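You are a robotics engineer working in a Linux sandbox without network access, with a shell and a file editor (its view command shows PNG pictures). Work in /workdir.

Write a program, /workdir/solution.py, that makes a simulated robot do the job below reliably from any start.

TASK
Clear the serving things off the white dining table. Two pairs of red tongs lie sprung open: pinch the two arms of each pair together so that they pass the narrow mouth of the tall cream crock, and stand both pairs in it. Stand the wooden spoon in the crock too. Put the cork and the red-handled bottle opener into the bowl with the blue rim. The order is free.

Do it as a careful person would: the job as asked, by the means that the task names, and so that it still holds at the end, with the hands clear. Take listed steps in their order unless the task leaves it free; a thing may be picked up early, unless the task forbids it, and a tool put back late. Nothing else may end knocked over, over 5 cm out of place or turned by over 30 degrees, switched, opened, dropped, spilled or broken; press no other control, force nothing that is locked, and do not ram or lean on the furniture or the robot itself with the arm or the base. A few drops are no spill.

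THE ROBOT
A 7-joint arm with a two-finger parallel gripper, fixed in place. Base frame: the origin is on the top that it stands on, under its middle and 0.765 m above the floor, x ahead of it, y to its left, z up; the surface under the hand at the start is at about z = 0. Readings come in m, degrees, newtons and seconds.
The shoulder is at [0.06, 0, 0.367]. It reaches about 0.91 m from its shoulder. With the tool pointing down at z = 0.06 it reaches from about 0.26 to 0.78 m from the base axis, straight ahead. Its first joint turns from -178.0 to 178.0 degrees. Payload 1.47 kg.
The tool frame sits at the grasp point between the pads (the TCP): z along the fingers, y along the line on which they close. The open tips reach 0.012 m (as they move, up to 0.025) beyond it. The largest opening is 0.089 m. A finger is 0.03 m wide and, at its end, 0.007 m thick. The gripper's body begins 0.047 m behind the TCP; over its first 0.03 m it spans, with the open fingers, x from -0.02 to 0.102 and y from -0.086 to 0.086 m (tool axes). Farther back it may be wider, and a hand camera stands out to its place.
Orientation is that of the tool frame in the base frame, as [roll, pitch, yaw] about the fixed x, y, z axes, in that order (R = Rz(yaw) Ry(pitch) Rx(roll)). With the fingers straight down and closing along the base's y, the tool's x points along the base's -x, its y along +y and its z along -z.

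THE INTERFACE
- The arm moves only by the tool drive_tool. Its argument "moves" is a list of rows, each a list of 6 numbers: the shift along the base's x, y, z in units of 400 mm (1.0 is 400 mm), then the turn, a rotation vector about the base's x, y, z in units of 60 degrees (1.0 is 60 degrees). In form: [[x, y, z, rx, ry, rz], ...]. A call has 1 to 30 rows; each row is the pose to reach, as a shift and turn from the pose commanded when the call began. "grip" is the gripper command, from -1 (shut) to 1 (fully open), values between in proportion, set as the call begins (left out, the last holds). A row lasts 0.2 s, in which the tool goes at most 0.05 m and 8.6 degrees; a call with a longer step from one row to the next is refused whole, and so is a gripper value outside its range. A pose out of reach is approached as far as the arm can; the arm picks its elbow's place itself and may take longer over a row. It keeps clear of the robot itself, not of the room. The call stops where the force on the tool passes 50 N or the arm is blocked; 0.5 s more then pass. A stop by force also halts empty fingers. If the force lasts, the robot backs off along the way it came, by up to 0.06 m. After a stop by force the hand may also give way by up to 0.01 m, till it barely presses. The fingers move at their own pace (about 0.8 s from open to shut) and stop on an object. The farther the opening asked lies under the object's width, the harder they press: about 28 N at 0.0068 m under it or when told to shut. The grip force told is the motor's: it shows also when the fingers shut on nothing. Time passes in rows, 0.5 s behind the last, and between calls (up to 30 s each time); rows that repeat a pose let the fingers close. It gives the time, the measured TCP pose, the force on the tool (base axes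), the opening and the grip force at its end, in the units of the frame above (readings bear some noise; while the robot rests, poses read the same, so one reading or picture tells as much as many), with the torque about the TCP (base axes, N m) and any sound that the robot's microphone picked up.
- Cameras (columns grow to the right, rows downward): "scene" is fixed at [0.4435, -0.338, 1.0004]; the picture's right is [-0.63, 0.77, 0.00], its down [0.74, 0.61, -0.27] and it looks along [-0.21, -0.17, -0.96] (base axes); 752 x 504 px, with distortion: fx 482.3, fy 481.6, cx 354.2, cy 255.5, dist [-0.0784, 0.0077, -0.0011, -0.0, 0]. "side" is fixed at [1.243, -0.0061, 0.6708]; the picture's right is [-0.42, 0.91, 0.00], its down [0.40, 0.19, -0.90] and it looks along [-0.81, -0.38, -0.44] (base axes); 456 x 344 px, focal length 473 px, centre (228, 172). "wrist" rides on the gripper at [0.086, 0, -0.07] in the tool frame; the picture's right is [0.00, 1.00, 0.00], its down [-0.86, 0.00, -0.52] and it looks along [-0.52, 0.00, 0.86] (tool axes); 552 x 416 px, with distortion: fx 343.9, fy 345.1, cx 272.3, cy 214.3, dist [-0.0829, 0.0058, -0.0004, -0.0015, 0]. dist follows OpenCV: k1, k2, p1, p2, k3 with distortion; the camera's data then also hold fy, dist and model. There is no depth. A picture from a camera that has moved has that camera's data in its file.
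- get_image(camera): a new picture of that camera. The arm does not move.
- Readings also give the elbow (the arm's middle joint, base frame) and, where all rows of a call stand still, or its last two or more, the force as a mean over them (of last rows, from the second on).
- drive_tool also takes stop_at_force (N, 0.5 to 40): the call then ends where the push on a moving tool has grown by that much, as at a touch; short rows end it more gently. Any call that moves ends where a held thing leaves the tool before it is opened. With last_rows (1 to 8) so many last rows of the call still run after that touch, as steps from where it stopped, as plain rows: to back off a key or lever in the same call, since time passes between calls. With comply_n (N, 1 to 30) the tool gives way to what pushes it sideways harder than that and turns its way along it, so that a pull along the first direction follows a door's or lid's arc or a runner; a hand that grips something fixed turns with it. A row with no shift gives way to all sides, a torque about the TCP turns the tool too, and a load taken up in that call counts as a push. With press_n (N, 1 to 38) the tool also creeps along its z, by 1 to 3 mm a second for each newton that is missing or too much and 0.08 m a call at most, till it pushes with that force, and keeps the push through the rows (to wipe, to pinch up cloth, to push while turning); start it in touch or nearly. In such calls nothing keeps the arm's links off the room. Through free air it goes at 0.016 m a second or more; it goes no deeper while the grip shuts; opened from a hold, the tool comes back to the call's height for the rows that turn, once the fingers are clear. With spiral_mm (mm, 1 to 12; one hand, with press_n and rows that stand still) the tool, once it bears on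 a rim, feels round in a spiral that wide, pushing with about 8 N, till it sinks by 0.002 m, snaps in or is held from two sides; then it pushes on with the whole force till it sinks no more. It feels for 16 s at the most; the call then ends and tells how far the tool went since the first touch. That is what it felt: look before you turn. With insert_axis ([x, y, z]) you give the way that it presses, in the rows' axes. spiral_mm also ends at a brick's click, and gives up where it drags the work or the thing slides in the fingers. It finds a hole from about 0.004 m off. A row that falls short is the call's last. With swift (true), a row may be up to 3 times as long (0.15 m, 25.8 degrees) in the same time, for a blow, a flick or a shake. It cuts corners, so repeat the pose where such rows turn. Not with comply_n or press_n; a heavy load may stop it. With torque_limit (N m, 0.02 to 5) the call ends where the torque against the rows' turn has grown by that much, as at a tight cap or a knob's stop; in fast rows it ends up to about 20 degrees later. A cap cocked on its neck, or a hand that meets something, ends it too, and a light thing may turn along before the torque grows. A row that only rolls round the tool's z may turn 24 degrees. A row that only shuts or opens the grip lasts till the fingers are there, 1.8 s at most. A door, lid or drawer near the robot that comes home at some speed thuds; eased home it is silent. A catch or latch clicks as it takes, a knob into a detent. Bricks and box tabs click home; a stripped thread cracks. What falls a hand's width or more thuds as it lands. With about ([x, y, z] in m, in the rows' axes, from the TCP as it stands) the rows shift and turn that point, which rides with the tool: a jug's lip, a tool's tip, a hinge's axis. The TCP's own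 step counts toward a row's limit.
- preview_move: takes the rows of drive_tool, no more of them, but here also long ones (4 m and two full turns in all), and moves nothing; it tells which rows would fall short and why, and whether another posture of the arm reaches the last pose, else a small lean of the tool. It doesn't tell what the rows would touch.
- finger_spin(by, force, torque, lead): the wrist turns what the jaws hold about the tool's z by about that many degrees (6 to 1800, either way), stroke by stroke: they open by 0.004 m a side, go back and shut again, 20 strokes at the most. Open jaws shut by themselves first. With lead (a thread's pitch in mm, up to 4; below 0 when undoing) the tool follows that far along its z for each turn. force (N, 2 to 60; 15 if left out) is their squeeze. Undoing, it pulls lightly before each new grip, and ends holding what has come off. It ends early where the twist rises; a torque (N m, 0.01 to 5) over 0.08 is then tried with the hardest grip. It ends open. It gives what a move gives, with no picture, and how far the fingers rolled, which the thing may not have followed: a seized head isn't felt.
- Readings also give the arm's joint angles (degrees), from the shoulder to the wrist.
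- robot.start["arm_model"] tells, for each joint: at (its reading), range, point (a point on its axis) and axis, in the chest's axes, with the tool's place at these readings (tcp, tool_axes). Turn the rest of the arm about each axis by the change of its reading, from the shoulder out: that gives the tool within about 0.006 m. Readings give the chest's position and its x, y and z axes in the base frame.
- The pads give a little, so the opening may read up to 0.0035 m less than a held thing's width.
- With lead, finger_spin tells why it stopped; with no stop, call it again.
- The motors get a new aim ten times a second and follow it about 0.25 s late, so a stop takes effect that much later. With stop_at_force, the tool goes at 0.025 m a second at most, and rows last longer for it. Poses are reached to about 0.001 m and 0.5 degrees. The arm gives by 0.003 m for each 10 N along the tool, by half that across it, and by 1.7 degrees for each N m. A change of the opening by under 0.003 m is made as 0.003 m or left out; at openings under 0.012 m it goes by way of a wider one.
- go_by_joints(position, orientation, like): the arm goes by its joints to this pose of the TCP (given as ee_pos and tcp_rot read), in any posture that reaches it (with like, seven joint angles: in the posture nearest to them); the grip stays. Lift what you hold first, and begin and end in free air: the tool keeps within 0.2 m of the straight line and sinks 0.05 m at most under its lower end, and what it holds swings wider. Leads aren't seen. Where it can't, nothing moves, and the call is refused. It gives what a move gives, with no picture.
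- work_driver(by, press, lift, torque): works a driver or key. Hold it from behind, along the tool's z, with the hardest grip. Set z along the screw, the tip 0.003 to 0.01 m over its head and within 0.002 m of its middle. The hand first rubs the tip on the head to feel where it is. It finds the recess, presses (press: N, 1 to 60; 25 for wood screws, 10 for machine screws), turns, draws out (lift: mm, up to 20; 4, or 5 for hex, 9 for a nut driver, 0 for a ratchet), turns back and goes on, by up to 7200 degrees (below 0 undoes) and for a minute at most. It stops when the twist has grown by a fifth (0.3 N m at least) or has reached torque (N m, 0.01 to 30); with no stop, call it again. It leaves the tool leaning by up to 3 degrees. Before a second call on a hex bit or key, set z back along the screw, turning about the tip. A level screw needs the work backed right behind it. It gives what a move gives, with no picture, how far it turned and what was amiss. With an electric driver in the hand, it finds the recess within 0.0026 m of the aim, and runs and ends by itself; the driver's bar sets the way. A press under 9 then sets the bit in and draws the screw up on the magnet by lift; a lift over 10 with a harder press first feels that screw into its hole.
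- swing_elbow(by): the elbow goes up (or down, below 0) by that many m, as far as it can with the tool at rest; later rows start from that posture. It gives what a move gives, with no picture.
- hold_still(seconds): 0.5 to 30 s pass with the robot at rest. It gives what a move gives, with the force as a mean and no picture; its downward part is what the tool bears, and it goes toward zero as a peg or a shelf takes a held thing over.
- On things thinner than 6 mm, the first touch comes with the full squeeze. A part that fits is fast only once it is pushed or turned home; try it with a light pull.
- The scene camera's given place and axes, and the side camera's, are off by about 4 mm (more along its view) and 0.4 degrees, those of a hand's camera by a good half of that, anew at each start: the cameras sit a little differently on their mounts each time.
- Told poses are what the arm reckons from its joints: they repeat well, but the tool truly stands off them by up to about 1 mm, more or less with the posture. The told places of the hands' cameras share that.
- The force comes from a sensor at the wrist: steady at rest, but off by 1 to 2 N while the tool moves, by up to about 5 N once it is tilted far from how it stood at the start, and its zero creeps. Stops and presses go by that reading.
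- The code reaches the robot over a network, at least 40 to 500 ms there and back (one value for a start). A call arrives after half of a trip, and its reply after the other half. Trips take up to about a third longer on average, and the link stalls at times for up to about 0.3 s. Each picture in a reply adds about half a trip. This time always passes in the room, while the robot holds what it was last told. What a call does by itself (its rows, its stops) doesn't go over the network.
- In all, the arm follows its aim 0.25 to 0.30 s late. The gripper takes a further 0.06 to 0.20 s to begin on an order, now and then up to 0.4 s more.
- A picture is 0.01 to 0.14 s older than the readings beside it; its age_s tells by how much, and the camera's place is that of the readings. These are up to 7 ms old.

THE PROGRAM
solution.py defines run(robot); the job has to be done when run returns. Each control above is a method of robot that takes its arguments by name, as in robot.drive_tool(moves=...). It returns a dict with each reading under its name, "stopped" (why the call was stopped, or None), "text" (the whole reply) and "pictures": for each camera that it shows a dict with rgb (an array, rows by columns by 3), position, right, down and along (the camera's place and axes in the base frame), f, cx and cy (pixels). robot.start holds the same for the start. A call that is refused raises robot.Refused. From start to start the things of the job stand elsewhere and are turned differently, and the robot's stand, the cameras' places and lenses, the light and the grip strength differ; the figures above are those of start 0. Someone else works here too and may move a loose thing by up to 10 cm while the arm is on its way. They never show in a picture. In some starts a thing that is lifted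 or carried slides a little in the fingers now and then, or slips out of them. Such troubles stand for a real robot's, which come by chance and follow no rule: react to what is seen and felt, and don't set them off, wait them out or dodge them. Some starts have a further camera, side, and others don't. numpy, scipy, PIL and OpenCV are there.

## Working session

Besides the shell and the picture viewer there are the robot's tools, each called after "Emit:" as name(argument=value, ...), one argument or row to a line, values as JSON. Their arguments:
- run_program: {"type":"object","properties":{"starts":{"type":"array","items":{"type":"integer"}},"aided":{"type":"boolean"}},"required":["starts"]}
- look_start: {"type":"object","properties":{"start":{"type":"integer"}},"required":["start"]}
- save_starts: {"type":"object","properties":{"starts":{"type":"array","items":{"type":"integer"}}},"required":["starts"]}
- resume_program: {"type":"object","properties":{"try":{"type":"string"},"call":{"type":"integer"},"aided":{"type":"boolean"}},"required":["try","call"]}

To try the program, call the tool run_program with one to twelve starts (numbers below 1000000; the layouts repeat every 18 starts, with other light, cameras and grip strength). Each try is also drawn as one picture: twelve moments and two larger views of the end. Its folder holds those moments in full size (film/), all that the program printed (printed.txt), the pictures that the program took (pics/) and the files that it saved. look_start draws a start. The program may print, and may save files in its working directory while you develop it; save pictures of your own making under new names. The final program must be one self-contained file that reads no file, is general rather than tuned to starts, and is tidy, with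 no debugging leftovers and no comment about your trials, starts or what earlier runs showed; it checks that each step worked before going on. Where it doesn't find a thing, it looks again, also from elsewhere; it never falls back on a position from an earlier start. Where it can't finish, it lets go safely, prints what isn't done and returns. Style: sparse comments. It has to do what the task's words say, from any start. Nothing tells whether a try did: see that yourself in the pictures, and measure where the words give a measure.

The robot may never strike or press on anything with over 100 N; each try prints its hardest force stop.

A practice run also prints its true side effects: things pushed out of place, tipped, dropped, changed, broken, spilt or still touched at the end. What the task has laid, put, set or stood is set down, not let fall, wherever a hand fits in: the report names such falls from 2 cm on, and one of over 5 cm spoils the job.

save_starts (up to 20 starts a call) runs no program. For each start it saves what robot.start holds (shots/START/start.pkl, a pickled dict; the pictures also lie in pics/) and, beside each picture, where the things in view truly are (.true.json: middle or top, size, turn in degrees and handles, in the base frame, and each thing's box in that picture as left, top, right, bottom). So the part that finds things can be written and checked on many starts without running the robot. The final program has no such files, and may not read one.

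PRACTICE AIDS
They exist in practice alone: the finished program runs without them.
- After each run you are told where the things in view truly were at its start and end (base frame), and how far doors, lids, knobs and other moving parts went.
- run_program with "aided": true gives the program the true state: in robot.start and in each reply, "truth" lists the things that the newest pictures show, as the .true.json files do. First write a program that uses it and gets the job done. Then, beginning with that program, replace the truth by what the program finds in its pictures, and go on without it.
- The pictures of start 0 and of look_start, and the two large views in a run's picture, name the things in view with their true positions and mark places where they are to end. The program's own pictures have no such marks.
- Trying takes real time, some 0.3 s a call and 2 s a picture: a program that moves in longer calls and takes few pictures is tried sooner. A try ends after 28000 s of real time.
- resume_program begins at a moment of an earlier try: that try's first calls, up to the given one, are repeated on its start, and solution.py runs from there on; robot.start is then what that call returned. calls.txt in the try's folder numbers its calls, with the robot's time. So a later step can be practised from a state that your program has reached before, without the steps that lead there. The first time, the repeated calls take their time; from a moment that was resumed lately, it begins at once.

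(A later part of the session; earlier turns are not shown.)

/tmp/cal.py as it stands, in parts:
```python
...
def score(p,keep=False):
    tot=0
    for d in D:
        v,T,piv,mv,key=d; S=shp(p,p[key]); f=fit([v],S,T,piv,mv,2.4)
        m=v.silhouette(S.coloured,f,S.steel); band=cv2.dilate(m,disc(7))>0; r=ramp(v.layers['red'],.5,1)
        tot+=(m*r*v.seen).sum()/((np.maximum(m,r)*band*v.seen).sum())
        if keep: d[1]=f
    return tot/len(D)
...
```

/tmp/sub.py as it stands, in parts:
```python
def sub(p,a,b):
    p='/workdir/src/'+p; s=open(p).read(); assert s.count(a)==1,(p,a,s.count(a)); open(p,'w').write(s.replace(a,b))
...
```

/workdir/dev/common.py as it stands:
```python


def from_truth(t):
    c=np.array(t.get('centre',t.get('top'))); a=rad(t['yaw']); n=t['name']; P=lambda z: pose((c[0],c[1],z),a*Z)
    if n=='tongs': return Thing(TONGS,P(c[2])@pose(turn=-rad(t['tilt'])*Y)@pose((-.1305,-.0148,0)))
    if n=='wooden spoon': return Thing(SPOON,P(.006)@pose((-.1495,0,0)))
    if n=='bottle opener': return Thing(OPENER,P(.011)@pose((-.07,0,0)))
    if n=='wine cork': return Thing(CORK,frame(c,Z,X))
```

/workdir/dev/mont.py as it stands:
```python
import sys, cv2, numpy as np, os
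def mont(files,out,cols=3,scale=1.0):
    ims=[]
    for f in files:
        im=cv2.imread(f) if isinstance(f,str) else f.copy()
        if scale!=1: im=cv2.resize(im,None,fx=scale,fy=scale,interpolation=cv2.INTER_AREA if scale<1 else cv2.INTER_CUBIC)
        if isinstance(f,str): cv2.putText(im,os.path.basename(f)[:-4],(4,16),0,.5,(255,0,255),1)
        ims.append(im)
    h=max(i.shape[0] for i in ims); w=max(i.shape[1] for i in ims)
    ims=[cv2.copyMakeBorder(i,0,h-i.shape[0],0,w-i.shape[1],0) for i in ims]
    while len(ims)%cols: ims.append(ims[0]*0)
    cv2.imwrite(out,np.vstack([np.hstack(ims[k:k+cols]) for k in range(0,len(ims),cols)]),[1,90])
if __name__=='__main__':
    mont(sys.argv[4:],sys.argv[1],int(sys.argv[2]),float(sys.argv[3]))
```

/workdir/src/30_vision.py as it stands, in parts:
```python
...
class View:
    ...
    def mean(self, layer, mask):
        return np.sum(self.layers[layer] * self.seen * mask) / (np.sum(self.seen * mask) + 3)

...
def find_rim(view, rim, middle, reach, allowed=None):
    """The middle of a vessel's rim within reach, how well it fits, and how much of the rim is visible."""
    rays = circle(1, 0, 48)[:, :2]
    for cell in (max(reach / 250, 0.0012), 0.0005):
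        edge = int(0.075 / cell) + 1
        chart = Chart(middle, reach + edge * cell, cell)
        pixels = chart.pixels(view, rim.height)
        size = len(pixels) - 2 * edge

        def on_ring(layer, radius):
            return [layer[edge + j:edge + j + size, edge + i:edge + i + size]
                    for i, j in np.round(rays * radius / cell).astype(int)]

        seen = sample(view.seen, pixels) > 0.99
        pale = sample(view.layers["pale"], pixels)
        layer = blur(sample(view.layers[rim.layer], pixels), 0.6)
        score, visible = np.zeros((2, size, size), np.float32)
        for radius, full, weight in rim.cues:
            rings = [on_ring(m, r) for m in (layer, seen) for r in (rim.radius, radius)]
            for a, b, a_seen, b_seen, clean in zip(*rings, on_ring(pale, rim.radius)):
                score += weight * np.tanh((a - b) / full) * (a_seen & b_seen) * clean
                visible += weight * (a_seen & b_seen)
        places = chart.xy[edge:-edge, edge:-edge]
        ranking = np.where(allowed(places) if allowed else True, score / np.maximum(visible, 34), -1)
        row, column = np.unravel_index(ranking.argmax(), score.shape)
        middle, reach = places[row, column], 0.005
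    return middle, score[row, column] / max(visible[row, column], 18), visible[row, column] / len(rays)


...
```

```bash
cd /workdir && sed -n 361,700p src/40_job.py; cat mk.sh; cat /tmp/ox2.py
```

```text
                world.bumps.append(cloud[cloud[:, 2] < cloud[:, 2].min() + 0.005].mean(0) - (*world.bowl, 0))
            elif self.over_bowl():
                break
            self.move(track[:1], 0.06)
        else:
            raise Trouble("it could not be lowered into the bowl")
        self.release(self.driver.opening + BOWL_RELEASE)
        self.move(track[:1], 0.05)
        if not world.spot_in_bowl(self.wrist_view(), kind):
            raise Trouble("it does not show in the bowl")

    def over_bowl(self):
        """Whether the bowl is still under the hand, as far as the hand's camera can tell from here."""
        view = self.wrist_view()
        xy, score, visible = find_rim(view, BOWL_LIP, self.world.bowl, 0.02)
        if score < 0.3 and (view.place[2] < BOWL_RIM + 0.04 or visible < 0.2):
            return view.mean("blue", view.silhouette([BOWL + (*self.world.bowl, 0)], np.eye(4))) > 0.02
        return score > 0.3 and norm(xy - self.world.bowl) < 0.012

    def slot(self, kind):
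        return SPOON_SLOT if kind is SPOON else TONGS_SLOTS[TONGS in self.world.stood]

    def plan_crock(self, kind, grip):
        world = self.world
        if CROCK_LIP not in world.vessels:
            raise NoWay("the crock was not found")
        room = world.room(emptied=CROCK_LIP)
        outward = np.arctan2(*(world.crock - self.arm.shoulder[:2])[::-1])
        bearings = [(outward + rad(a), abs(a + 15) / 40) for a in range(-60, 61, 15)]
        if world.stood and self.bearing is not None:
            bearings = [(self.bearing + rad(a), abs(a) / 5) for a in (0, -12, 12, -25, 25)]
        return self.choose(room, into_crock(kind, grip, world.crock, bearings, self.slot(kind)), hand_spheres(0.036),
                           lambda track: room.hand_gap(track[:3], carried(kind, grip)).min() > 0)

    def stand_in_crock(self):
        self.find_grip(self.wrist_view(), True)
        ahead = 0
        for aside in (0, 0, 0, -0.006, 0.006):
            # How deep the thing sits in the fingers is known only roughly; the way down is felt.
            kind, grip = self.held
            track, q = possible(self.plan_crock, kind, grip) or self.plan_crock(kind, grip @ pose(0.014 * X))
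            bearing = np.arctan2(*(track[3] - track[2])[1::-1, 3])
            self.go(q)
            view = self.wrist_view()
            self.find_grip(view, True)
            if self.find_vessel(view, CROCK_LIP) < 0.025:
                met = self.insert(bearing, (ahead, aside))
                if met == "floor":
                    break
                ahead += 0.008 if met == "rim" else -0.006
        else:
            raise Trouble("it could not be lowered into the crock")
        self.release(self.driver.opening + 0.018)
        self.move([self.driver.tool @ pose(-0.1 * Z)], 0.05)

    def held_at(self):
        return self.driver.tool @ self.held.grip

    def clearance(self):
        """How high the held thing's tip is over the crock's floor."""
        return spot(self.held_at(), self.held.kind.tip * X)[2] - CROCK_FLOOR

    def insert(self, bearing, dodge):
        """Lowers the held thing into the crock; tells what it met. Short of the floor it is drawn out again."""
        kind, world = self.held.kind, self.world
        slot = self.slot(kind)
        entry = standing(kind, world.crock, bearing, np.add(slot.entry, dodge))

        def tool(at, length):
            return drawn_out(at, length) @ inv(self.held.grip)

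        def lower():
            self.feel([tool(entry, HOVER), tool(entry, 0.035)], 0.025, 4.5)
            for line in slot.leans if self.clearance() < 0.05 else ():
                self.feel([tool(standing(kind, world.crock, bearing, line), 0.035)], 0.02, 5)
                self.feel([tool(self.held_at(), -0.018 - self.clearance())], 0.012, 3)
                if self.clearance() < 0.011:
                    break
            if self.clearance() >= 0.025:
                return "contents" if self.clearance() < 0.16 else "rim"
            return "floor" if inside_crock(self.wrist_view(), kind, world.crock, self.held_at()) else "rim"

        met, behind = "contents", -0.07 * heading(bearing)
        self.move([shifted(tool(entry, HOVER), behind)], 0.1)
        if not self.feel([tool(entry, HOVER)], 0.025, 4):
            self.find_grip(self.wrist_view(), False)
            self.bearing = self.bearing if world.stood else bearing
            met = lower()
            if met == "floor":
                return met
            self.move([tool(entry, max(self.clearance(), 0.04)), tool(entry, HOVER)], 0.05)
        self.move([shifted(tool(entry, HOVER), behind)], 0.06)
        return met

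    def lay_on_table(self):
        """Lays the held thing on a free place, turned so that it can be taken well.

        If it has sagged in the fingers, the table levels it; tongs taken on edge are tilted to sink flat."""
        (thing, grip), world, room = self.as_taken, self.world, self.world.room()
        kind, opening, origin = thing.kind, widths(thing.kind, grip)[1], thing.middle * (1, 1, 0)
        sag = max(-spot(thing.at @ inv(grip) @ self.held.grip, kind.tip * X)[2], abs(inv(grip)[0, 3] - kind.balance))
        tilts = [about(0.012 * Z, rad(a) * unit(thing.at[:3, 0] * (1, 1, 0))) for a in (45, -45)]
        points = self.table_points()
        points = points[world.on_table(points[:, :2], 0.07) & (np.abs(norm(points, axis=1) - 0.55) < 0.2)][::2]
        ways = []
        for point, turn, tilt in itertools.product(points, rad(np.arange(-180, 180, 20)),
                                                   tilts if thing.on_edge else [np.eye(4)]):
            motion = pose(point, turn * Z) @ tilt @ pose(-origin)
            at = motion @ thing.at
            spheres = carry(at, kind.spheres[:, :3])
            spare = min(room.tree.query(spheres)[0].min(), room.distance(spheres).min(), 0.09)
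            if spare > 0.045 and world.on_table(spheres[:, :2], 0.035).all():
                wrist = point if kind in FOR_BOWL else spot(at, -0.08 * X)
                price = 6 * max(abs(norm(wrist[:2]) - 0.48) - 0.08, 0) - 12 * spare
                as_before = norm(point - origin) < 0.08 and abs(turn) < 0.5
                price += 0.15 * abs(turn) + norm(point - self.driver.tool[:3, 3]) + as_before
                ways += [(track_to(raised(at, gap) @ inv(grip), (0.08 + sag) * motion[:3, 2]), price + 30 * gap)
                         for gap in (0.002, 0.012)]
        ways = gather(ways)

        def retakable(track):
            at = track[-1] @ grip
            return possible(self.plan_grip, Thing(kind, frame(at[:3, 3], at[:3, 0], Z) if thing.on_edge else at), True)

        try:
            track, q = self.choose(room, ways, gripping(opening), retakable)
        except NoWay:
            track, q = self.choose(room, ways, gripping(opening))
        self.go(q)
        if self.set_down(track[-1], 0.015) > 0.04:
            raise Trouble("it could not be lowered to the table")
        self.release(opening)
        self.move(track[:1], 0.05)

    # ------------------------------------------------------------ making room

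    def slides(self, crock, shift):
        """Whether the crock's way over the table is free."""
        room, foot = self.world.room(CROCK_LIP), CROCK[CROCK[:, 2] < 0.07]
        way = np.concatenate([foot + (*xy, 0) for xy in np.linspace(crock, crock + shift, 6)[1:]])
        return (min(room.tree.query(way)[0].min(), room.distance(way).min()) > 0.008
                and self.world.on_table(crock + shift, 0.08))

    def plan_draw(self, crock, shift):
        tracks, prices = on_rim(crock, unit(np.r_[shift, 0]))
        tracks = np.concatenate([tracks, shifted(tracks, np.r_[shift, 0])[:, ::-1]], 1)
        return self.choose(self.world.room(CROCK_LIP), Ways(tracks, prices), hand_spheres(RIM_OPENING))

    def way_aside(self, thing):
        """Where to draw the empty crock so that the hand gets at a thing behind it, or None."""
        world, options = self.world, []
        if world.stood or CROCK_LIP not in world.vessels:
            return None
        crock, ways = world.crock, grips(thing, False)
        for a, length in itertools.product(rad(np.arange(0, 360, 15)), (0.04, 0.06, 0.08, 0.1)):
            shift = length * heading(a)[:2]
            if self.slides(crock, shift):
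                with world.crock_at(crock + shift):
                    best, prices = self.planner.shortlist(world.room(thing), ways, gripping(thing.kind.span), 12)
                options += [(prices[best].mean() - 0.1 * len(best) + 5 * length, *shift)] if len(best) else []
        for _, *shift in sorted(options)[:12]:
            shift = np.array(shift)
            with world.crock_at(crock + shift):
                helps = possible(self.plan_grip, thing, False)
            if helps and possible(self.plan_draw, crock, shift) and possible(self.plan_draw, crock + shift, -shift):
                return shift
        return None

    def make_room(self, thing):
        """Draws the crock away from the thing, or else lays a close neighbour elsewhere."""
        shift = self.way_aside(thing)
        if shift is not None:
            self.behind_crock = thing.kind
            return self.draw_crock(shift)
        for other in self.world.loose:
            close = other is not thing and cKDTree(thing.cloud).query(other.cloud)[0].min() < 0.03
            plan = close and possible(self.plan_grip, other, False)
            if plan:
                self.take(other, False, *plan)
                return self.lay_on_table()
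        raise NoWay("the hand cannot get at it")

    def draw_crock(self, shift):
        world, driver = self.world, self.driver
        planned = world.crock
        track, q = self.plan_draw(planned, shift)
        self.go(q, RIM_OPENING)
        if self.find_vessel(self.wrist_view(), CROCK_LIP) > 0.015:
            raise Trouble("the crock is not where it was")
        track = shifted(track, np.r_[world.crock - planned, 0])
        self.move(track[:3], 0.025, 4)
        driver.grip(0)
        pinched = 0.005 < driver.opening < 0.016
        if pinched:
            self.feel([raised(T, 0.003) for T in track[2:4]], 0.025, 20)
            self.move([raised(driver.tool, -0.003)], 0.02)
            gone = (driver.tool - track[2])[:2, 3]
            world.vessels[CROCK_LIP], self.drawn = world.crock + gone, self.drawn + gone
        driver.grip(RIM_OPENING)
        self.move([raised(driver.tool, 0.06)], 0.05)
        if not pinched:
            raise Trouble("the fingers did not close on the crock's wall")

    def put_crock_back(self):
        ways = [share * spot(pose(turn=rad(a) * Z), np.r_[-self.drawn, 0])[:2]
                for share, a in itertools.product((1, 0.8, 0.6), (0, 12, -12))]
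        for shift in ways:
            if self.slides(self.world.crock, shift) and possible(self.plan_draw, self.world.crock, shift):
                return self.draw_crock(shift)
        raise NoWay("there is no way to put it back")

    # ------------------------------------------------------------ the whole

    def look_for(self, kind):
        """Looks for a thing that the scene camera does not show on the table."""
        world = self.world

        def spotted(view):
            thing = world.spot_thing(view, kind, world.chart)
            if thing:
                world.note(thing)
            return thing is not None

        if kind in FOR_BOWL and BOWL_LIP in world.vessels:
            if world.spot_in_bowl(self.peer_at(np.r_[world.bowl, 0.03], (0.3, 0.4)), kind):
                return
        world.mistakes = [mistake for mistake in world.mistakes if mistake[0] is not kind]
        if not self.sweep(spotted):
            raise NoWay("it was not found")

    def plan_any(self, things):
        """One of the things, whether it can go straight to its place, and how to take it."""
        kind = things[0].kind
        finals = (True, False) if self.missed_grips < 2 else (False, True)
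        if kind is self.behind_crock and kind not in FOR_BOWL:
            finals = (False,)
        for final, thing in itertools.product(finals, things):
            plan = possible(self.plan_grip, thing, final)
            if plan:
                return thing, final, *plan
        return None

    def clear_away(self, kind, turn):
        world = self.world
        if not world.lying(kind):
            self.look_for(kind)
        things = world.lying(kind)[::(-1) ** turn]
        if not things:
            return
        plan = self.plan_any(things) if world.unplaced(kind) else None
        if plan is None:
            thing = self.refind(self.peer_at(things[0].middle, (0.3, 0.4, 0.5)), things[0])
            plan = self.plan_any([thing])
            if plan is None:
                return self.make_room(thing)
        final = self.take(*plan)
        self.behind_crock = None
        if not final:
            self.lay_on_table()
        elif kind in FOR_BOWL:
            self.lay_in_bowl()
        else:
            self.stand_in_crock()

    def recover(self):
        """Ends with an empty hand in free air."""
        for tries_left in (3, 2, 1, 0):
            if self.held and not self.holding():
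                self.note_empty_hand()
            self.withdraw()
            if not self.held:
                return
            if tries_left:
                with contextlib.suppress(*self.mishaps):
                    self.lay_on_table()
        self.driver.through([raised(self.driver.tool, -0.6)], 0.025, 3)
        self.release(self.driver.opening + 0.02)
        self.withdraw()

    def undone(self):
        world = self.world
        kinds = [kind for kind in ORDER if not world or world.unplaced(kind) or world.lying(kind)]
        return kinds + [CROCK_LIP] * bool(norm(self.drawn) > 0.025)

    def next_due(self, setbacks):
        due = [item for item in self.undone() if setbacks[item] < PATIENCE]
        # The spoon's bowl does not pass tongs that stand in the crock.
        due = [item for item in due if item is not TONGS or SPOON not in due]
        item = min(due, key=lambda item: setbacks[item] // 4, default=None)
        return CROCK_LIP if CROCK_LIP in due and item is not self.behind_crock else item

    def run(self):
        self.driver.through([raised(self.driver.tool, CLEAR_HEIGHT - self.driver.tool[2, 3])])
        self.world = World(self.scene_view())
        setbacks = collections.Counter()
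        for _ in range(40):
            item = None
            try:
                self.take_stock()
                item = self.next_due(setbacks)
                if item is None:
                    return
                if item is CROCK_LIP:
                    self.put_crock_back()
                else:
                    self.clear_away(item, setbacks[item])
            except self.mishaps as trouble:
                print(f"{item.name if item else 'looking round'}: {trouble}")
                setbacks[item] += 2 if isinstance(trouble, NoWay) else 1
                self.world.doubt(item)
                self.recover()


def run(robot):
    job = Job(robot)
    try:
        job.run()
    except job.mishaps as trouble:
        print(f"Stopped: {trouble}")
    left = ["putting the crock back" if item is CROCK_LIP else item.name for item in job.undone()]
    print("Not done: " + ", ".join(left) if left else "All done.")
#!/bin/sh
cd /workdir
if [ "$1" = final ]; then cat src/*.py > solution.py; else cat src/*.py dev/common.py dev/log.py $1 > solution.py; fi
python3 -m py_compile solution.py
exec(open('/workdir/dev/h.py').read())
R='/workdir/runs/036_start338/pics/'
names=[f[-13:-10] for f in sorted(glob.glob(R+'*_wrist.png'))]
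V={}
for n in names[1:]:
    v,tool,im=wview(R+n+'_wrist.png',338,0.025 if n in('060','119','124','150') else .085)
    b=np.array([.148,-.742]) if int(n)<30 else np.array([.157,-.746])
    px=v.pixels(np.r_[b,.06])
    if (px>70).all() and (px<(480,330)).all(): V[n]=v,b
opts={'blue':BOWL_LIP,'a':BOWL_LIP._replace(layer='shade',cues=((0.05,0.05,0.5),(0.058,0.02,0.5))),'b':BOWL_LIP._replace(layer='blue',radius=.064,cues=((0.048,0.03,0.5),(0.056,0.015,0.5))),'c':BOWL_LIP._replace(layer='blue',radius=.062,cues=((0.055,0.015,1),))}
for n,(v,b) in list(V.items())[:16]:
    o=[]
    for k,r in opts.items():
        xy,s,vis=find_rim(v,r,b+(.008,.008),0.02); xy2,s2,_=find_rim(v,r,b,0.16)
        o.append(f'{k} {(1000*(xy-b)).round().astype(int)} {s:.2f} far{1000*norm(xy2-b):.0f} {s2:.2f}')
    print(n,f'z{v.place[2]:.2f}',' | '.join(o))
print('crock')
for n in names[1:]:
    v,tool,im=wview(R+n+'_wrist.png',338,.02); c=np.array([.435,-.545]); px=v.pixels(np.r_[c,.2])
    if (px>70).all() and (px<(480,330)).all():
        xy,s,vis=find_rim(v,CROCK_LIP,c,0.02); print(n,(1000*(xy-c)).round().astype(int),f'{s:.2f}',end='; ')
```

```bash
cd /workdir && sed -n 95,125p src/25_things.py; sed -n 1,100p src/30_vision.py; cat dev/h.py; ls runs | tail -30
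```

```text
    def __init__(self, kind, at):
        self.kind, self.at = kind, at

    @property
    def cloud(self):
        return carry(self.at, self.kind.cloud)

    @property
    def middle(self):
        return spot(self.at, self.kind.balance * X)

    @property
    def on_edge(self):
        """Whether these are tongs that lie on one arm, with the other above it."""
        return self.kind is TONGS and abs(self.at[2, 2]) < 0.5

    def mask(self, view):
        return view.silhouette(self.kind.shape.coloured + self.kind.shape.steel, self.at)


def tool_on(point, along, pitch, flip, lowest):
    """The tool over a point, closing across 'along', with its z 'pitch' down from that direction.

    The pads cover the point as well as they can without the tips going under 'lowest'."""
    z = np.cos(pitch) * along - np.sin(pitch) * Z
    x = np.sin(pitch) * along + np.cos(pitch) * Z
    height = point[2] - lowest
    inside = min(FINGER_HALF, height / 2 / max(abs(x[2]), 1e-6))
    depth = min((height - inside * abs(x[2])) / -z[2], 0.014)
    place = point + (FINGER_HALF - inside) * np.sign(x[2]) * x + (depth - finger_reach(0.018)) * z
    return frame(place, flip * x, z)


# ---------------------------------------------------------------- pictures

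def ramp(value, low, high):
    return np.clip((value - low) / (high - low), 0, 1).astype(np.float32)


def blur(layer, sigma):
    return cv2.GaussianBlur(layer, (0, 0), sigma)


def disc(radius):
    return cv2.getStructuringElement(cv2.MORPH_ELLIPSE, (2 * int(radius) + 1,) * 2)


def sample(layer, pixels):
    rows = pixels.reshape(-1, pixels.shape[-2], 2)
    return cv2.remap(layer, rows, None, cv2.INTER_LINEAR).reshape(pixels.shape[:-1] + layer.shape[2:])


class View:
    """A picture with its camera, its colours weighed against white, and what the robot leaves visible."""

    def __init__(self, picture, centres, radii, on_hand):
        self.place = np.array(picture["position"])
        self.axes = np.array([picture[name] for name in ("right", "down", "along")])
        self.focal = np.array([picture["f"], picture.get("fy", picture["f"])])
        self.centre = np.array([picture["cx"], picture["cy"]])
        self.lens = picture.get("dist", np.zeros(5))
        rgb = np.asarray(picture["rgb"], np.float32)
        self.shape = rgb.shape[:2]
        pale = rgb[np.ptp(rgb, axis=2) <= max(0.25 * rgb.mean(), np.percentile(np.ptp(rgb, axis=2), 10))]
        white = np.median(pale[pale.sum(1) >= np.percentile(pale.sum(1), 60)], 0) + 1
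        r, g, b = blur(np.float32(rgb / white), 0.6).transpose(2, 0, 1)
        self.light = (r + g + b) / 3
        warm, yellow = (r - g) / (r + g + 0.05), (g - b) / (g + b + 0.05)
        red = ramp(warm - 0.65 * np.maximum(yellow, 0), 0.05, 0.22)
        wood = ramp(np.minimum(yellow / 0.21, warm / 0.13), 0.35, 0.75)
        # In an overexposed picture the colours fade where its red channel is at the limit.
        self.overexposed = (rgb.min(2) > 249).mean() > 0.3 and np.percentile(self.light, 3) > 0.17
        if self.overexposed:
            faded = ramp(r, 0.93, 0.98)
            red = np.maximum(red, faded * ramp(warm - np.maximum(yellow, 0), 0.025, 0.09))
            wood = np.maximum(wood, faded * ramp(yellow - warm, 0.02, 0.045))
        self.layers = {"red": red, "wood": wood * (1 - red),
                       "leaf": ramp(np.minimum(-warm, yellow), 0.015, 0.05), "blue": (b - r) / (b + r + 0.1),
                       "tint": np.hypot(warm, yellow), "shade": np.log(g + 0.05)}
        self.layers["plain"] = ramp(self.light, 0.25, 0.4) * ramp(-self.layers["tint"], -0.14, -0.09)
        self.layers["pale"] = ramp(-np.abs(warm), -0.14, -0.09)
        self.layers["grain"] = blur(np.abs(self.layers["shade"] - blur(self.layers["shade"], 2.5)), 1)
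        hidden = self.balls(centres, radii + (0.004 if on_hand else 0.012)) > 0
        if on_hand:
            hidden &= (self.light < 0.5) & (red + self.layers["wood"] < 0.3)
        self.seen = (~hidden).astype(np.float32)
        self._slopes = {}

    def without(self, mask):
        view = copy.copy(self)
        view.seen = self.seen * (cv2.dilate(mask, disc(3)) == 0)
        return view

    def pixels(self, P):
        x, y, z = np.moveaxis((P - self.place) @ self.axes.T, -1, 0)
        x, y = x / np.maximum(z, 1e-4), y / np.maximum(z, 1e-4)
        r = np.minimum(x * x + y * y, 2.5)
        k1, k2, p1, p2, k3 = self.lens
        gain = 1 + r * (k1 + r * (k2 + r * k3))
        lens = np.stack([x * (gain + 2 * p1 * y + 2 * p2 * x) + p2 * r,
                         y * (gain + 2 * p1 * y + 2 * p2 * x) + p1 * r], -1)
        return np.where(z[..., None] > 0.005, np.clip(lens * self.focal + self.centre, -9000, 9000), -9000).astype("f")

    def balls(self, centres, radii):
        mask = np.zeros(self.shape, np.uint8)
        for centre, radius in zip(centres, radii):
            if (centre - self.place) @ self.axes[2] > radius + 0.005:
                rim = carry(frame(centre, centre - self.place, self.axes[0]), circle(radius, 0, 14)[:, [2, 0, 1]])
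                cv2.fillConvexPoly(mask, cv2.convexHull(np.round(self.pixels(rim)).astype(np.int32)), 1)
        return mask

    def in_front(self, parts, T):
        """The parts without their corners that lie behind the camera or far outside the picture."""
        parts = [part[np.abs(self.pixels(carry(T, part))).max(1) < 2000] for part in parts]
        return [part for part in parts if len(part) > 2]

    def silhouette(self, parts, T, screens=()):
        """The pixels that convex parts cover, but for those where a screen stands in front."""
        mask = np.zeros(self.shape, np.uint8)
        shapes = [(carry(T, part), value) for value, group in enumerate((screens, parts))
                  for part in self.in_front(group, T)]
        for points, value in sorted(shapes, key=lambda shape: -norm(shape[0].mean(0) - self.place)):
            corners = np.round(self.pixels(points) * 8).astype(np.int32)
            cv2.fillConvexPoly(mask, cv2.convexHull(corners), value, shift=3)
        return mask

    def outline(self, shape, T):
        """Points on the outline of the coloured parts, and the outward normals there, as long as their share."""
        points, normals = [np.zeros((1, 3))], [np.zeros((1, 2))]
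        for part in self.in_front(shape.coloured, T):
            corners = self.pixels(carry(T, part))
"""Dev harness: loads the modules and the saved pictures."""
import sys,glob,json,pickle,os,time
sys.path.insert(0,'/workdir/dev')
from mont import mont
from u import load
for f in sorted(glob.glob('/workdir/src/*.py')): exec(compile(open(f).read(),f,'exec'))
exec(open('/workdir/dev/common.py').read())
np.set_printoptions(precision=4,suppress=True,linewidth=170)
STARTS=[s for s in range(18) if s!=9]
def start(s): return pickle.load(open(f'/workdir/shots/{s}/start.pkl','rb'))
def truth(s):
    out=[]
    for c in ('scene','side','wrist'):
        p=f'/workdir/shots/{s}/pics/000_{c}.true.json'
        if os.path.exists(p):
            j=json.load(open(p)); j=j if isinstance(j,list) else j.get('things',j)
            for t in j:
                key=lambda t:(t['name'],tuple(t.get('centre',t.get('top',[0]))))
                if key(t) not in map(key,out): out.append(t)
    return out
def world(s):
    tr=truth(s); N={t['name']:t for t in tr}
    things=[x for x in map(from_truth,[t for t in tr if 'yaw' in t and 'tilt' in t]) if x]
    crock=np.array(N['crock']['top'][:2] if 'crock' in N else N['utensil crock']['centre'][:2]); bowl=np.array(N['breakfast bowl']['centre'][:2])
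    bq=bowl+(np.array([-.191,.446]) if s!=3 else pose(turn=rad(45)*Z)[:2,:2]@[-.191,.446])
    return things,crock,bowl,bq
def mkview(st,cam,arm=None):
    arm=arm or Arm(st); c,r,_=arm.spheres(arm.frames(rad(st['joint angles'])),hand_spheres(st['grip_width']))
    if cam=='wrist': c,r=c[len(LINKS)+len(PALM):],r[len(LINKS)+len(PALM):]
    else: c=np.r_[c,[(.06,0,z) for z in (.13,.19,.25)]]; r=np.r_[r,[.07]*3]
    return View(st['pictures'][cam],c,r,cam=='wrist')
def camT(p):
    C=np.eye(4); C[:3]=np.c_[p['right'],p['down'],p['along'],p['position']]; return C
def mount(s):
    st=start(s%18); tool=pose(st['ee_pos'],Rotation.from_euler('xyz',st['tcp_rot'],degrees=True).as_rotvec()); return inv(tool)@camT(st['pictures']['wrist'])
def wview(f,s,opening):
    p=load(f); tool=camT(p)@inv(mount(s)); u,_,vt=np.linalg.svd(tool[:3,:3]); tool[:3,:3]=u@vt; h=hand_spheres(opening)[len(PALM):]
    return View(p,carry(tool,h[:,:3]),h[:,3],True),tool,p['rgb'][...,::-1].copy()
def draw(im,v,parts,T,col=(0,255,0)):
    c,_=cv2.findContours(v.silhouette(parts,T),cv2.RETR_LIST,cv2.CHAIN_APPROX_NONE); cv2.drawContours(im,c,-1,col,1)
def zoom(im,v,shape,T,box,z,col=(0,255,0)):
    x0,y0,x1,y1=box; im=cv2.resize(im[y0:y1,x0:x1],None,fx=z,fy=z,interpolation=cv2.INTER_CUBIC)
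    P,N=v.outline(shape,T)
    for p,n in zip(v.pixels(carry(T,P))[1:],N[1:]):
        c=(p-(x0,y0)+.5)*z-.5; t=np.array([-n[1],n[0]])/2*z; cv2.line(im,tuple(np.round(c-t).astype(int)),tuple(np.round(c+t).astype(int)),col,1)
    return im
class FakeRobot:
    class Refused(Exception): pass
    def __init__(s,st): s.start=st
def fakejob(s):
    st=start(s); j=Job(FakeRobot(st)); v=mkview(st,'scene'); j.scene=v; j.world=w=World(v); th,cr,bo,bq=world(s)
    w.survey(v); w.loose=th; w.vessels={CROCK_LIP:cr,BOWL_LIP:bo}; w.bouquet=bq
    j.driver.reading=dict(st); setq(j,PARKED); return j
def setq(j,q):
    T=j.arm.tool_at(q); j.driver.reading.update({'joint angles':np.degrees(q),'ee_pos':T[:3,3],'tcp_rot':Rotation.from_matrix(T[:3,:3]).as_euler('xyz',degrees=True)})
034_start320
034_start321
034_start322
034_start323
034_start324
035_start313
035_start325
035_start326
035_start327
035_start328
035_start329
035_start330
035_start331
035_start332
035_start333
036_start334
036_start335
036_start336
036_start337
036_start338
036_start339
036_start340
036_start341
036_start342
037_start339
038_start339
039_start339
040_start339
041_start339
042_start339
```

```bash
cd /workdir && cat > /tmp/ox3.py <<'E'
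exec(open('/workdir/dev/h.py').read())
from multiprocessing import Pool
def f(d):
    out=[]
    for cam in ('wrist','scene'):
        fs=sorted(glob.glob(d+f'/pics/*_{cam}.png'))
        vals=[]
        for p in fs:
            rgb=cv2.imread(p)[...,::-1].astype('f')
            pale = rgb[np.ptp(rgb, axis=2) <= max(0.25 * rgb.mean(), np.percentile(np.ptp(rgb, axis=2), 10))]
            white = np.median(pale[pale.sum(1) >= np.percentile(pale.sum(1), 60)], 0) + 1
            light=(rgb/white).mean(2)
            vals.append(((rgb.min(2)>249).mean(),np.percentile(light,3)))
        if vals:
            v=np.array(vals); out.append((cam,len(v),int(((v[:,0]>.3)&(v[:,1]>.17)).sum()),v[:,0].max().round(2),np.median(v[:,0]).round(2),v[:,1].max().round(2)))
    return d.split('/')[-1],out
ds=[d for d in sorted(glob.glob('/workdir/runs/*')) if int(d.split('/')[-1][:3])>=25]
with Pool(4) as P:
    for n,o in P.map(f,ds):
        if any(x[2] or x[3]>.2 for x in o): print(n,o)
print(len(ds))
E
nproc; timeout 550 python3 /tmp/ox3.py; python3 /tmp/ox2.py
```

```text
2
025_start200 [('wrist', 41, 1, np.float64(0.42), np.float64(0.0), np.float64(0.2)), ('scene', 11, 0, np.float64(0.01), np.float64(0.0), np.float64(0.13))]
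025_start201 [('wrist', 31, 1, np.float64(0.47), np.float64(0.03), np.float64(0.22)), ('scene', 43, 0, np.float64(0.03), np.float64(0.01), np.float64(0.15))]
025_start216 [('wrist', 34, 1, np.float64(0.45), np.float64(0.0), np.float64(0.19)), ('scene', 9, 0, np.float64(0.02), np.float64(0.02), np.float64(0.16))]
025_start217 [('wrist', 34, 0, np.float64(0.23), np.float64(0.02), np.float64(0.25)), ('scene', 10, 0, np.float64(0.01), np.float64(0.01), np.float64(0.13))]
026_start201 [('wrist', 34, 1, np.float64(0.34), np.float64(0.04), np.float64(0.22)), ('scene', 10, 0, np.float64(0.03), np.float64(0.02), np.float64(0.15))]
026_start221 [('wrist', 31, 0, np.float64(0.26), np.float64(0.0), np.float64(0.18)), ('scene', 9, 0, np.float64(0.01), np.float64(0.0), np.float64(0.1))]
027_start111 [('wrist', 65, 0, np.float64(0.24), np.float64(0.0), np.float64(0.2)), ('scene', 16, 0, np.float64(0.0), np.float64(0.0), np.float64(0.14))]
029_start129 [('wrist', 57, 1, np.float64(0.32), np.float64(0.07), np.float64(0.22)), ('scene', 16, 0, np.float64(0.0), np.float64(0.0), np.float64(0.11))]
029_start131 [('wrist', 68, 2, np.float64(0.35), np.float64(0.05), np.float64(0.22)), ('scene', 19, 0, np.float64(0.04), np.float64(0.02), np.float64(0.15))]
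029_start134 [('wrist', 48, 1, np.float64(0.37), np.float64(0.02), np.float64(0.22)), ('scene', 16, 0, np.float64(0.0), np.float64(0.0), np.float64(0.28))]
029_start136 [('wrist', 59, 0, np.float64(0.25), np.float64(0.02), np.float64(0.24)), ('scene', 21, 0, np.float64(0.0), np.float64(0.0), np.float64(0.17))]
029_start140 [('wrist', 81, 0, np.float64(0.04), np.float64(0.0), np.float64(0.2)), ('scene', 22, 0, np.float64(0.25), np.float64(0.21), np.float64(0.11))]
030_start236 [('wrist', 36, 0, np.float64(0.22), np.float64(0.01), np.float64(0.19)), ('scene', 12, 0, np.float64(0.0), np.float64(0.0), np.float64(0.06))]
030_start246 [('wrist', 36, 0, np.float64(0.02), np.float64(0.0), np.float64(0.22)), ('scene', 10, 0, np.float64(0.26), np.float64(0.23), np.float64(0.19))]
031_start253 [('wrist', 39, 1, np.float64(0.51), np.float64(0.04), np.float64(0.23)), ('scene', 11, 0, np.float64(0.02), np.float64(0.01), np.float64(0.11))]
031_start256 [('wrist', 32, 2, np.float64(0.46), np.float64(0.09), np.float64(0.21)), ('scene', 9, 0, np.float64(0.05), np.float64(0.05), np.float64(0.13))]
031_start266 [('wrist', 34, 0, np.float64(0.25), np.float64(0.0), np.float64(0.18)), ('scene', 9, 0, np.float64(0.03), np.float64(0.0), np.float64(0.12))]
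031_start268 [('wrist', 34, 0, np.float64(0.3), np.float64(0.0), np.float64(0.2)), ('scene', 9, 0, np.float64(0.0), np.float64(0.0), np.float64(0.13))]
031_start269 [('wrist', 35, 0, np.float64(0.23), np.float64(0.04), np.float64(0.21)), ('scene', 11, 0, np.float64(0.03), np.float64(0.01), np.float64(0.15))]
032_start279 [('wrist', 31, 0, np.float64(0.21), np.float64(0.05), np.float64(0.2)), ('scene', 9, 0, np.float64(0.01), np.float64(0.01), np.float64(0.13))]
033_start308 [('wrist', 34, 0, np.float64(0.3), np.float64(0.0), np.float64(0.2)), ('scene', 11, 0, np.float64(0.0), np.float64(0.0), np.float64(0.09))]
034_start318 [('wrist', 34, 0, np.float64(0.3), np.float64(0.05), np.float64(0.21)), ('scene', 9, 0, np.float64(0.0), np.float64(0.0), np.float64(0.11))]
034_start324 [('wrist', 31, 0, np.float64(0.32), np.float64(0.01), np.float64(0.19)), ('scene', 9, 0, np.float64(0.0), np.float64(0.0), np.float64(0.12))]
035_start330 [('wrist', 36, 2, np.float64(0.51), np.float64(0.16), np.float64(0.23)), ('scene', 12, 0, np.float64(0.0), np.float64(0.0), np.float64(0.15))]
036_start338 [('wrist', 110, 110, np.float64(0.87), np.float64(0.7), np.float64(0.6)), ('scene', 36, 0, np.float64(0.06), np.float64(0.04), np.float64(0.15))]
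108
012 z0.39 blue [1 3] 0.25 far3 0.25 | a [1 4] 0.33 far217 0.49 | b [8 1] 0.64 far9 0.64 | c [8 1] 0.62 far8 0.62
060 z0.27 blue [ 22 -15] 0.26 far27 0.28 | a [ 19 -14] 0.63 far25 0.59 | b [ 18 -13] 0.81 far22 0.87 | c [ 16 -13] 0.74 far24 0.66
119 z0.17 blue [21 12] 0.19 far24 0.19 | a [ 5 -6] 0.30 far141 0.48 | b [-6 27] 0.45 far132 0.48 | c [19 14] 0.38 far106 0.48
124 z0.09 blue [ 2 -1] 0.38 far3 0.38 | a [-9  7] 0.53 far18 0.60 | b [-6  4] 0.56 far7 0.56 | c [4 3] 0.52 far6 0.52
127 z0.17 blue [-9  6] 0.24 far17 0.24 | a [-10  23] 0.56 far37 0.51 | b [ 1 15] 0.61 far15 0.61 | c [ 1 24] 0.56 far7 0.54
150 z0.26 blue [13 -1] 0.27 far13 0.26 | a [16 -4] 0.48 far16 0.49 | b [ 8 -3] 0.73 far9 0.73 | c [12 -8] 0.70 far14 0.70
182 z0.33 blue [2 1] 0.27 far2 0.27 | a [21 -9] 0.53 far23 0.53 | b [14 -4] 0.72 far15 0.72 | c [ 8 -2] 0.66 far8 0.66
185 z0.42 blue [17 -2] 0.29 far16 0.29 | a [ 8 -5] 0.62 far10 0.62 | b [9 0] 0.87 far9 0.87 | c [ 8 -1] 0.88 far9 0.88
227 z0.42 blue [2 1] 0.26 far3 0.26 | a [18 -8] 0.57 far20 0.57 | b [ 7 -2] 0.78 far8 0.78 | c [12 -5] 0.71 far13 0.71
319 z0.42 blue [3 1] 0.27 far3 0.27 | a [18 -8] 0.59 far19 0.59 | b [ 8 -2] 0.79 far8 0.79 | c [12 -5] 0.73 far13 0.73
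360 z0.42 blue [2 1] 0.27 far3 0.27 | a [20 -6] 0.59 far21 0.59 | b [ 8 -1] 0.80 far8 0.80 | c [12 -5] 0.75 far13 0.74
380 z0.42 blue [6 1] 0.23 far6 0.23 | a [ 1 -7] 0.44 far176 0.89 | b [28 -8] 0.56 far29 0.56 | c [28 -6] 0.55 far29 0.55
399 z0.59 blue [6 3] 0.25 far6 0.25 | a [ 0 11] 0.52 far209 0.52 | b [16  2] 0.72 far16 0.72 | c [ 9 11] 0.63 far14 0.63
403 z0.59 blue [5 3] 0.20 far5 0.20 | a [6 1] 0.38 far171 0.58 | b [10  2] 0.51 far9 0.51 | c [ 9 10] 0.53 far14 0.53
420 z0.42 blue [17 -4] 0.27 far18 0.27 | a [22 -5] 0.57 far22 0.57 | b [ 9 -4] 0.82 far10 0.82 | c [10 -4] 0.79 far10 0.80
438 z0.42 blue [ 4 -1] 0.28 far4 0.27 | a [ 30 -12] 0.50 far32 0.50 | b [10  1] 0.60 far10 0.60 | c [10 -1] 0.60 far10 0.60
crock
008 [10 -1] 0.20; 190 [3 1] 0.27; 231 [4 2] 0.27; 327 [4 2] 0.28; 357 [ 4 -2] 0.27; 399 [5 1] 0.28; 417 [-1  9] 0.26; 457 [4 2] 0.37; 474 [12 -3] 0.30; 478 [12  2] 0.17; 491 [ 16 -10] 0.30; 495 [ 12 -17] 0.18; 508 [15 -9] 0.39; 593 [ 17 -12] 0.31; 630 [ 15 -10] 0.45; 638 [17 -8] 0.36; 647 [13 -8] 0.32; 650 [ 14 -10] 0.31; 
```

```bash
cd /workdir && cat > /tmp/ox4.py <<'E'
import cv2,glob,numpy as np
def val(p):
    rgb=cv2.imread(p)[...,::-1].astype('f')
    pale = rgb[np.ptp(rgb, axis=2) <= max(0.25 * rgb.mean(), np.percentile(np.ptp(rgb, axis=2), 10))]
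    white = np.median(pale[pale.sum(1) >= np.percentile(pale.sum(1), 60)], 0) + 1
    light=(rgb/white).mean(2)
    return (rgb.min(2)>249).mean(),np.percentile(light,3),np.percentile(light,1)
for d in ['036_start338','035_start330','031_start256','031_start253','025_start201']:
    v=np.array([val(p) for p in sorted(glob.glob(f'/workdir/runs/{d}/pics/*_wrist.png'))])
    print(d); print(np.percentile(v,[0,5,25,50,95,100],axis=0).round(2).T)
E
python3 /tmp/ox4.py; ls runs/036_start338/pics | head; cat /tmp/ox.py
```

```text
036_start338
[[0.38 0.49 0.6  0.7  0.85 0.87]
 [0.22 0.32 0.38 0.41 0.54 0.6 ]
 [0.18 0.24 0.28 0.32 0.43 0.5 ]]
035_start330
[[0.   0.01 0.09 0.16 0.38 0.51]
 [0.11 0.11 0.12 0.15 0.21 0.23]
 [0.06 0.07 0.09 0.1  0.15 0.18]]
031_start256
[[0.   0.   0.04 0.09 0.33 0.46]
 [0.09 0.1  0.11 0.13 0.2  0.21]
 [0.06 0.07 0.08 0.1  0.15 0.15]]
031_start253
[[0.   0.   0.02 0.04 0.19 0.51]
 [0.06 0.07 0.1  0.12 0.19 0.23]
 [0.04 0.04 0.06 0.08 0.13 0.16]]
025_start201
[[0.   0.   0.01 0.03 0.2  0.47]
 [0.1  0.1  0.12 0.14 0.19 0.22]
 [0.05 0.06 0.08 0.09 0.14 0.16]]
000_scene.json
000_scene.png
000_side.json
000_side.png
000_wrist.json
000_wrist.png
002_scene.json
002_scene.png
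004_scene.json
004_scene.png
exec(open('/workdir/dev/h.py').read())
R='/workdir/runs/036_start338/pics/'
ims=[]
for n in sys.argv[1:]:
    v,tool,im=wview(R+n+'_wrist.png',338,0.05)
    L=np.uint8(255*np.dstack([np.clip(-3*v.layers['shade'],0,1)*.5,v.layers['wood'],v.layers['red']]))
    print(n,v.overexposed,(im.min(2)>249).mean().round(2),np.percentile(v.light,[1,3,10]).round(2))
    ims.append(cv2.resize(np.hstack([im,L]),(560,210),interpolation=cv2.INTER_AREA))
ims+=[ims[0]*0]*(-len(ims)%3)
cv2.imwrite('/workdir/v/t.jpg',np.vstack([np.hstack(ims[i:i+3]) for i in range(0,len(ims),3)]))
```

```bash
cd /workdir && cat > /tmp/e1.py <<'E'
exec(open('/tmp/sub.py').read())
sub('30_vision.py','np.percentile(self.light, 3) > 0.17','np.percentile(self.light, 3) > 0.26')
sub('30_vision.py','''    return middle, score[row, column] / max(visible[row, column], 18), visible[row, column] / len(rays)''',
'''    gain = 2.2 if view.overexposed else 1
    return middle, gain * score[row, column] / max(visible[row, column], 18), visible[row, column] / len(rays)''')
E
cat /tmp/sub.py; python3 /tmp/e1.py && ./mk.sh && cat lg.sh && cat dev/log.py
```

```text
def sub(p,a,b):
    p='/workdir/src/'+p; s=open(p).read(); assert s.count(a)==1,(p,a,s.count(a)); open(p,'w').write(s.replace(a,b))
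def between(p,a,b,new):
    p='/workdir/src/'+p; s=open(p).read(); assert s.count(a)==1,(a,s.count(a)); i=s.index(a); j=s.index(b,i); open(p,'w').write(s[:i]+new+s[j:])
#!/bin/sh
# key lines of a log
grep -v -E ' pic [0-9]|spot_in_bowl|-> go |peer_at|align_cam|clear_away|  lift | take |lay_in_bowl$|stand_in_crock$|  insert |in_hand q0.[6-9]|between_pads True|spot_vessel (crock|bowl) True (e\[ ?-?[0-6]\. +-?[0-6]\.\]|\[)|drive_tool grip|survey|drive_tool  stopped|find_grip|refind.*e\(-?[0-5],-?[0-5],|find_rim crock.* 0\.[3-9]. vis|find_rim bowl.* 0\.[5-9]. vis|END|withdraw|recover' /workdir/runs/$1/log.txt | sed 's/  */ /g' | cut -c1-130


# ---- development logging
import time as _time, traceback as _tb, faulthandler as _fh, resource as _rs
_run = run; VERBOSE=False
def run(robot):
    np.set_printoptions(precision=4,suppress=True,linewidth=200)
    f=open('log.txt','w'); S=dict(depth=0,pic=0,truth=[],job=None,call=0); dumps={}
    def L(*a):
        j=S['job']; t=j.driver.reading.get('time',0) if j else 0
        print(f'{t:6.1f} c{S["call"]:<3d}'+' '*S['depth'],*a,file=f,flush=True)
    def ts(t):
        a=t.at; return f'{t.kind.name[:5]}@{t.middle.round(4)} yaw{np.degrees(np.arctan2(a[1,0],a[0,0])):.1f} el{np.degrees(np.arcsin(np.clip(a[2,0],-1,1))):.1f}'
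    def true(kind,near):
        c=[x for x in (from_truth(t) for t in S['truth'] if 'yaw' in t and 'tilt' in t) if x and x.kind is kind]
        return min(c,key=lambda x:norm(x.middle-near)) if c else None
    def err(t):
        x=true(t.kind,t.middle)
        if x is None: return ''
        d=(t.middle-x.middle)*1e3; return f' e({d[0]:.0f},{d[1]:.0f},{np.degrees(np.cross(x.at[:3,0],t.at[:3,0])[2]):.0f}d)'
    def gs(h):
        if not h: return 'None'
        g=h.grip; return f'st{inv(g)[:3,3].round(4)} ax{g[:3,0].round(3)}'
    def fmt(a):
        if isinstance(a,Thing): return ts(a)
        if isinstance(a,(Kind,Rim)): return a.name
        if isinstance(a,(bool,int,str,np.bool_)) or a is None: return str(a)
        if isinstance(a,float): return f'{a:.4f}'
        if isinstance(a,np.ndarray) and a.size<=3: return str(a)
        return '.'
    class R:
        Refused=robot.Refused; start=robot.start
        def __getattr__(s,n):
            def call(**k):
                S['call']+=1; dt=_time.process_time()-S.get('t',0)
                if dt>8: L('SLOW',round(dt),'rssMB',_rs.getrusage(0).ru_maxrss//1024)
                _fh.cancel_dump_traceback_later()
                try: r=getattr(robot,n)(**k)
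                except robot.Refused as e: L('REFUSED',n,str(e)[:150]); raise
                S['t']=_time.process_time(); _fh.dump_traceback_later(60,repeat=True,file=f)
                if n=='get_image':
                    S['pic']+=1; S['truth']=r.get('truth',[]); L('pic',S['pic'],k['camera'])
                elif r.get('stopped') or 'grip' in k or r.get('sound'): L(n,'grip' if 'grip' in k else '',(r.get('stopped') or '')[:40],r.get('sound') or '','p',np.array(r['ee_pos']),'w',r['grip_width'],'F',r['force'])
                return r
            return call
    def wrap(cls,name,after=None,quiet=False):
        old=getattr(cls,name)
        def new(self,*a,**k):
            if not quiet: L(name,*map(fmt,a))
            S['depth']+=1; t0=_time.process_time()
            try: r=old(self,*a,**k)
            except Trouble as e: L('!!',name,type(e).__name__,e); raise
            finally: S['depth']-=1
            if after and (txt:=after(self,r,*a)) is not None: L('->',name,txt,f'cpu{_time.process_time()-t0:.0f}' if _time.process_time()-t0>2 else '')
            return r
        setattr(cls,name,new)
    def wrapf(name,after):
        old=globals()[name]
        def new(*a):
            r=old(*a); L(name,after(r,*a)); return r
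        globals()[name]=new
    def vt(n):
        t=[t for t in S['truth'] if n in t['name']]; return np.array(t[0].get('centre',t[0].get('top'))[:2]) if t else None
    for n in 'take lift lay_in_bowl stand_in_crock lay_on_table draw_crock put_crock_back recover withdraw sweep peer_at clear_away look_for'.split(): wrap(Job,n)
    wrap(Job,'insert',lambda j,r,*a:f'{r} clr {j.clearance():.4f}')
    wrap(Job,'set_down',lambda j,r,*a:f'{r:.4f} F{j.driver.force}',True)
    wrap(Job,'align_cameras',lambda j,r:j.scene_shift)
    wrap(Job,'way_aside',lambda j,r,*a:r)
    wrap(Job,'go',lambda j,r,q,*_:f'{np.degrees(q).round()} off{np.degrees(j.driver.joints-q).round()}',True)
    wrap(Planner,'standoff',lambda p,r,room,q,h:None if r is q else f'{norm((p.arm.tool_at(r)-p.arm.tool_at(q))[:3,3]):.2f} gaps {room.arm_gap(p.arm,np.array([q,r]),h).round(3)}',True)
    def sw(d,r,a,b,*_):
        dev=d.arm.apart(b,d.joints)
        return f'{np.degrees(b).round()} off{np.degrees(d.joints-b).round()} dev{dev:.3f}' if dev>.02 or VERBOSE else None
    wrap(Driver,'swing',sw,True)
    wrap(Job,'refind',lambda j,r,*a:ts(r)+err(r),True)
    def raw(j):
        at=j.driver.tool@j.held.grip; m=spot(at,.13*X); c=[t for t in S['truth'] if t['name']==j.held.kind.name and norm(np.array(t['centre'])-m)<.06]
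        if c: print(json.dumps(dict(at=at.tolist(),tool=j.driver.tool.tolist(),t=c[0],pic=S['pic'])),file=G,flush=True)
        return ''
    import json; G=open('held.txt','w')
    wrap(Job,'find_grip',lambda j,r,*a:gs(j.held)+raw(j),True)
    wrap(World,'spot_vessel',lambda w,r,v,rim,*_:f'{rim.name} {r} '+(f'e{((w.vessels[rim]-vt(rim.name))*1e3).round()}' if rim in w.vessels and vt(rim.name) is not None else str(w.vessels.get(rim))),True)
    wrap(World,'spot_in_bowl',lambda w,r,v,k:f'{k.name} {r}',True)
    wrap(World,'survey',lambda w,r,v:f'lost {[x.name for x in r]} stood {[k.name for k in w.stood]} laid {[k.name for k in w.laid]} clutter {len(w.clutter)}'+''.join(f' | {t.kind.name[:3]}'+err(t) for t in w.loose),True)
    wrapf('between_pads',lambda r,a,c,t,p:str(r)+err(t))
    wrapf('inside_crock',lambda r,*a:str(r))
    wrapf('in_hand',lambda r,*a:f'q{r[1]:.2f}')
    _fr=find_rim
    def fr(view,rim,middle,reach,allowed=None):
        r=_fr(view,rim,middle,reach,allowed)
        if allowed is None: L('find_rim',rim.name,r[0]-middle,f'{r[1]:.2f} vis{r[2]:.2f}')
        return r
    globals()['find_rim']=fr
    oi=Job.__init__
    def init(j,r): oi(j,r); S['job']=j
    Job.__init__=init
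    if 'prepare' in globals(): prepare()
    try: _run(R())
    except Exception: L(_tb.format_exc()); raise
    _fh.cancel_dump_traceback_later(); L('END cpu',_time.process_time(),'rssMB',_rs.getrusage(0).ru_maxrss//1024); json.dump(S['truth'],open('end.json','w'))
```

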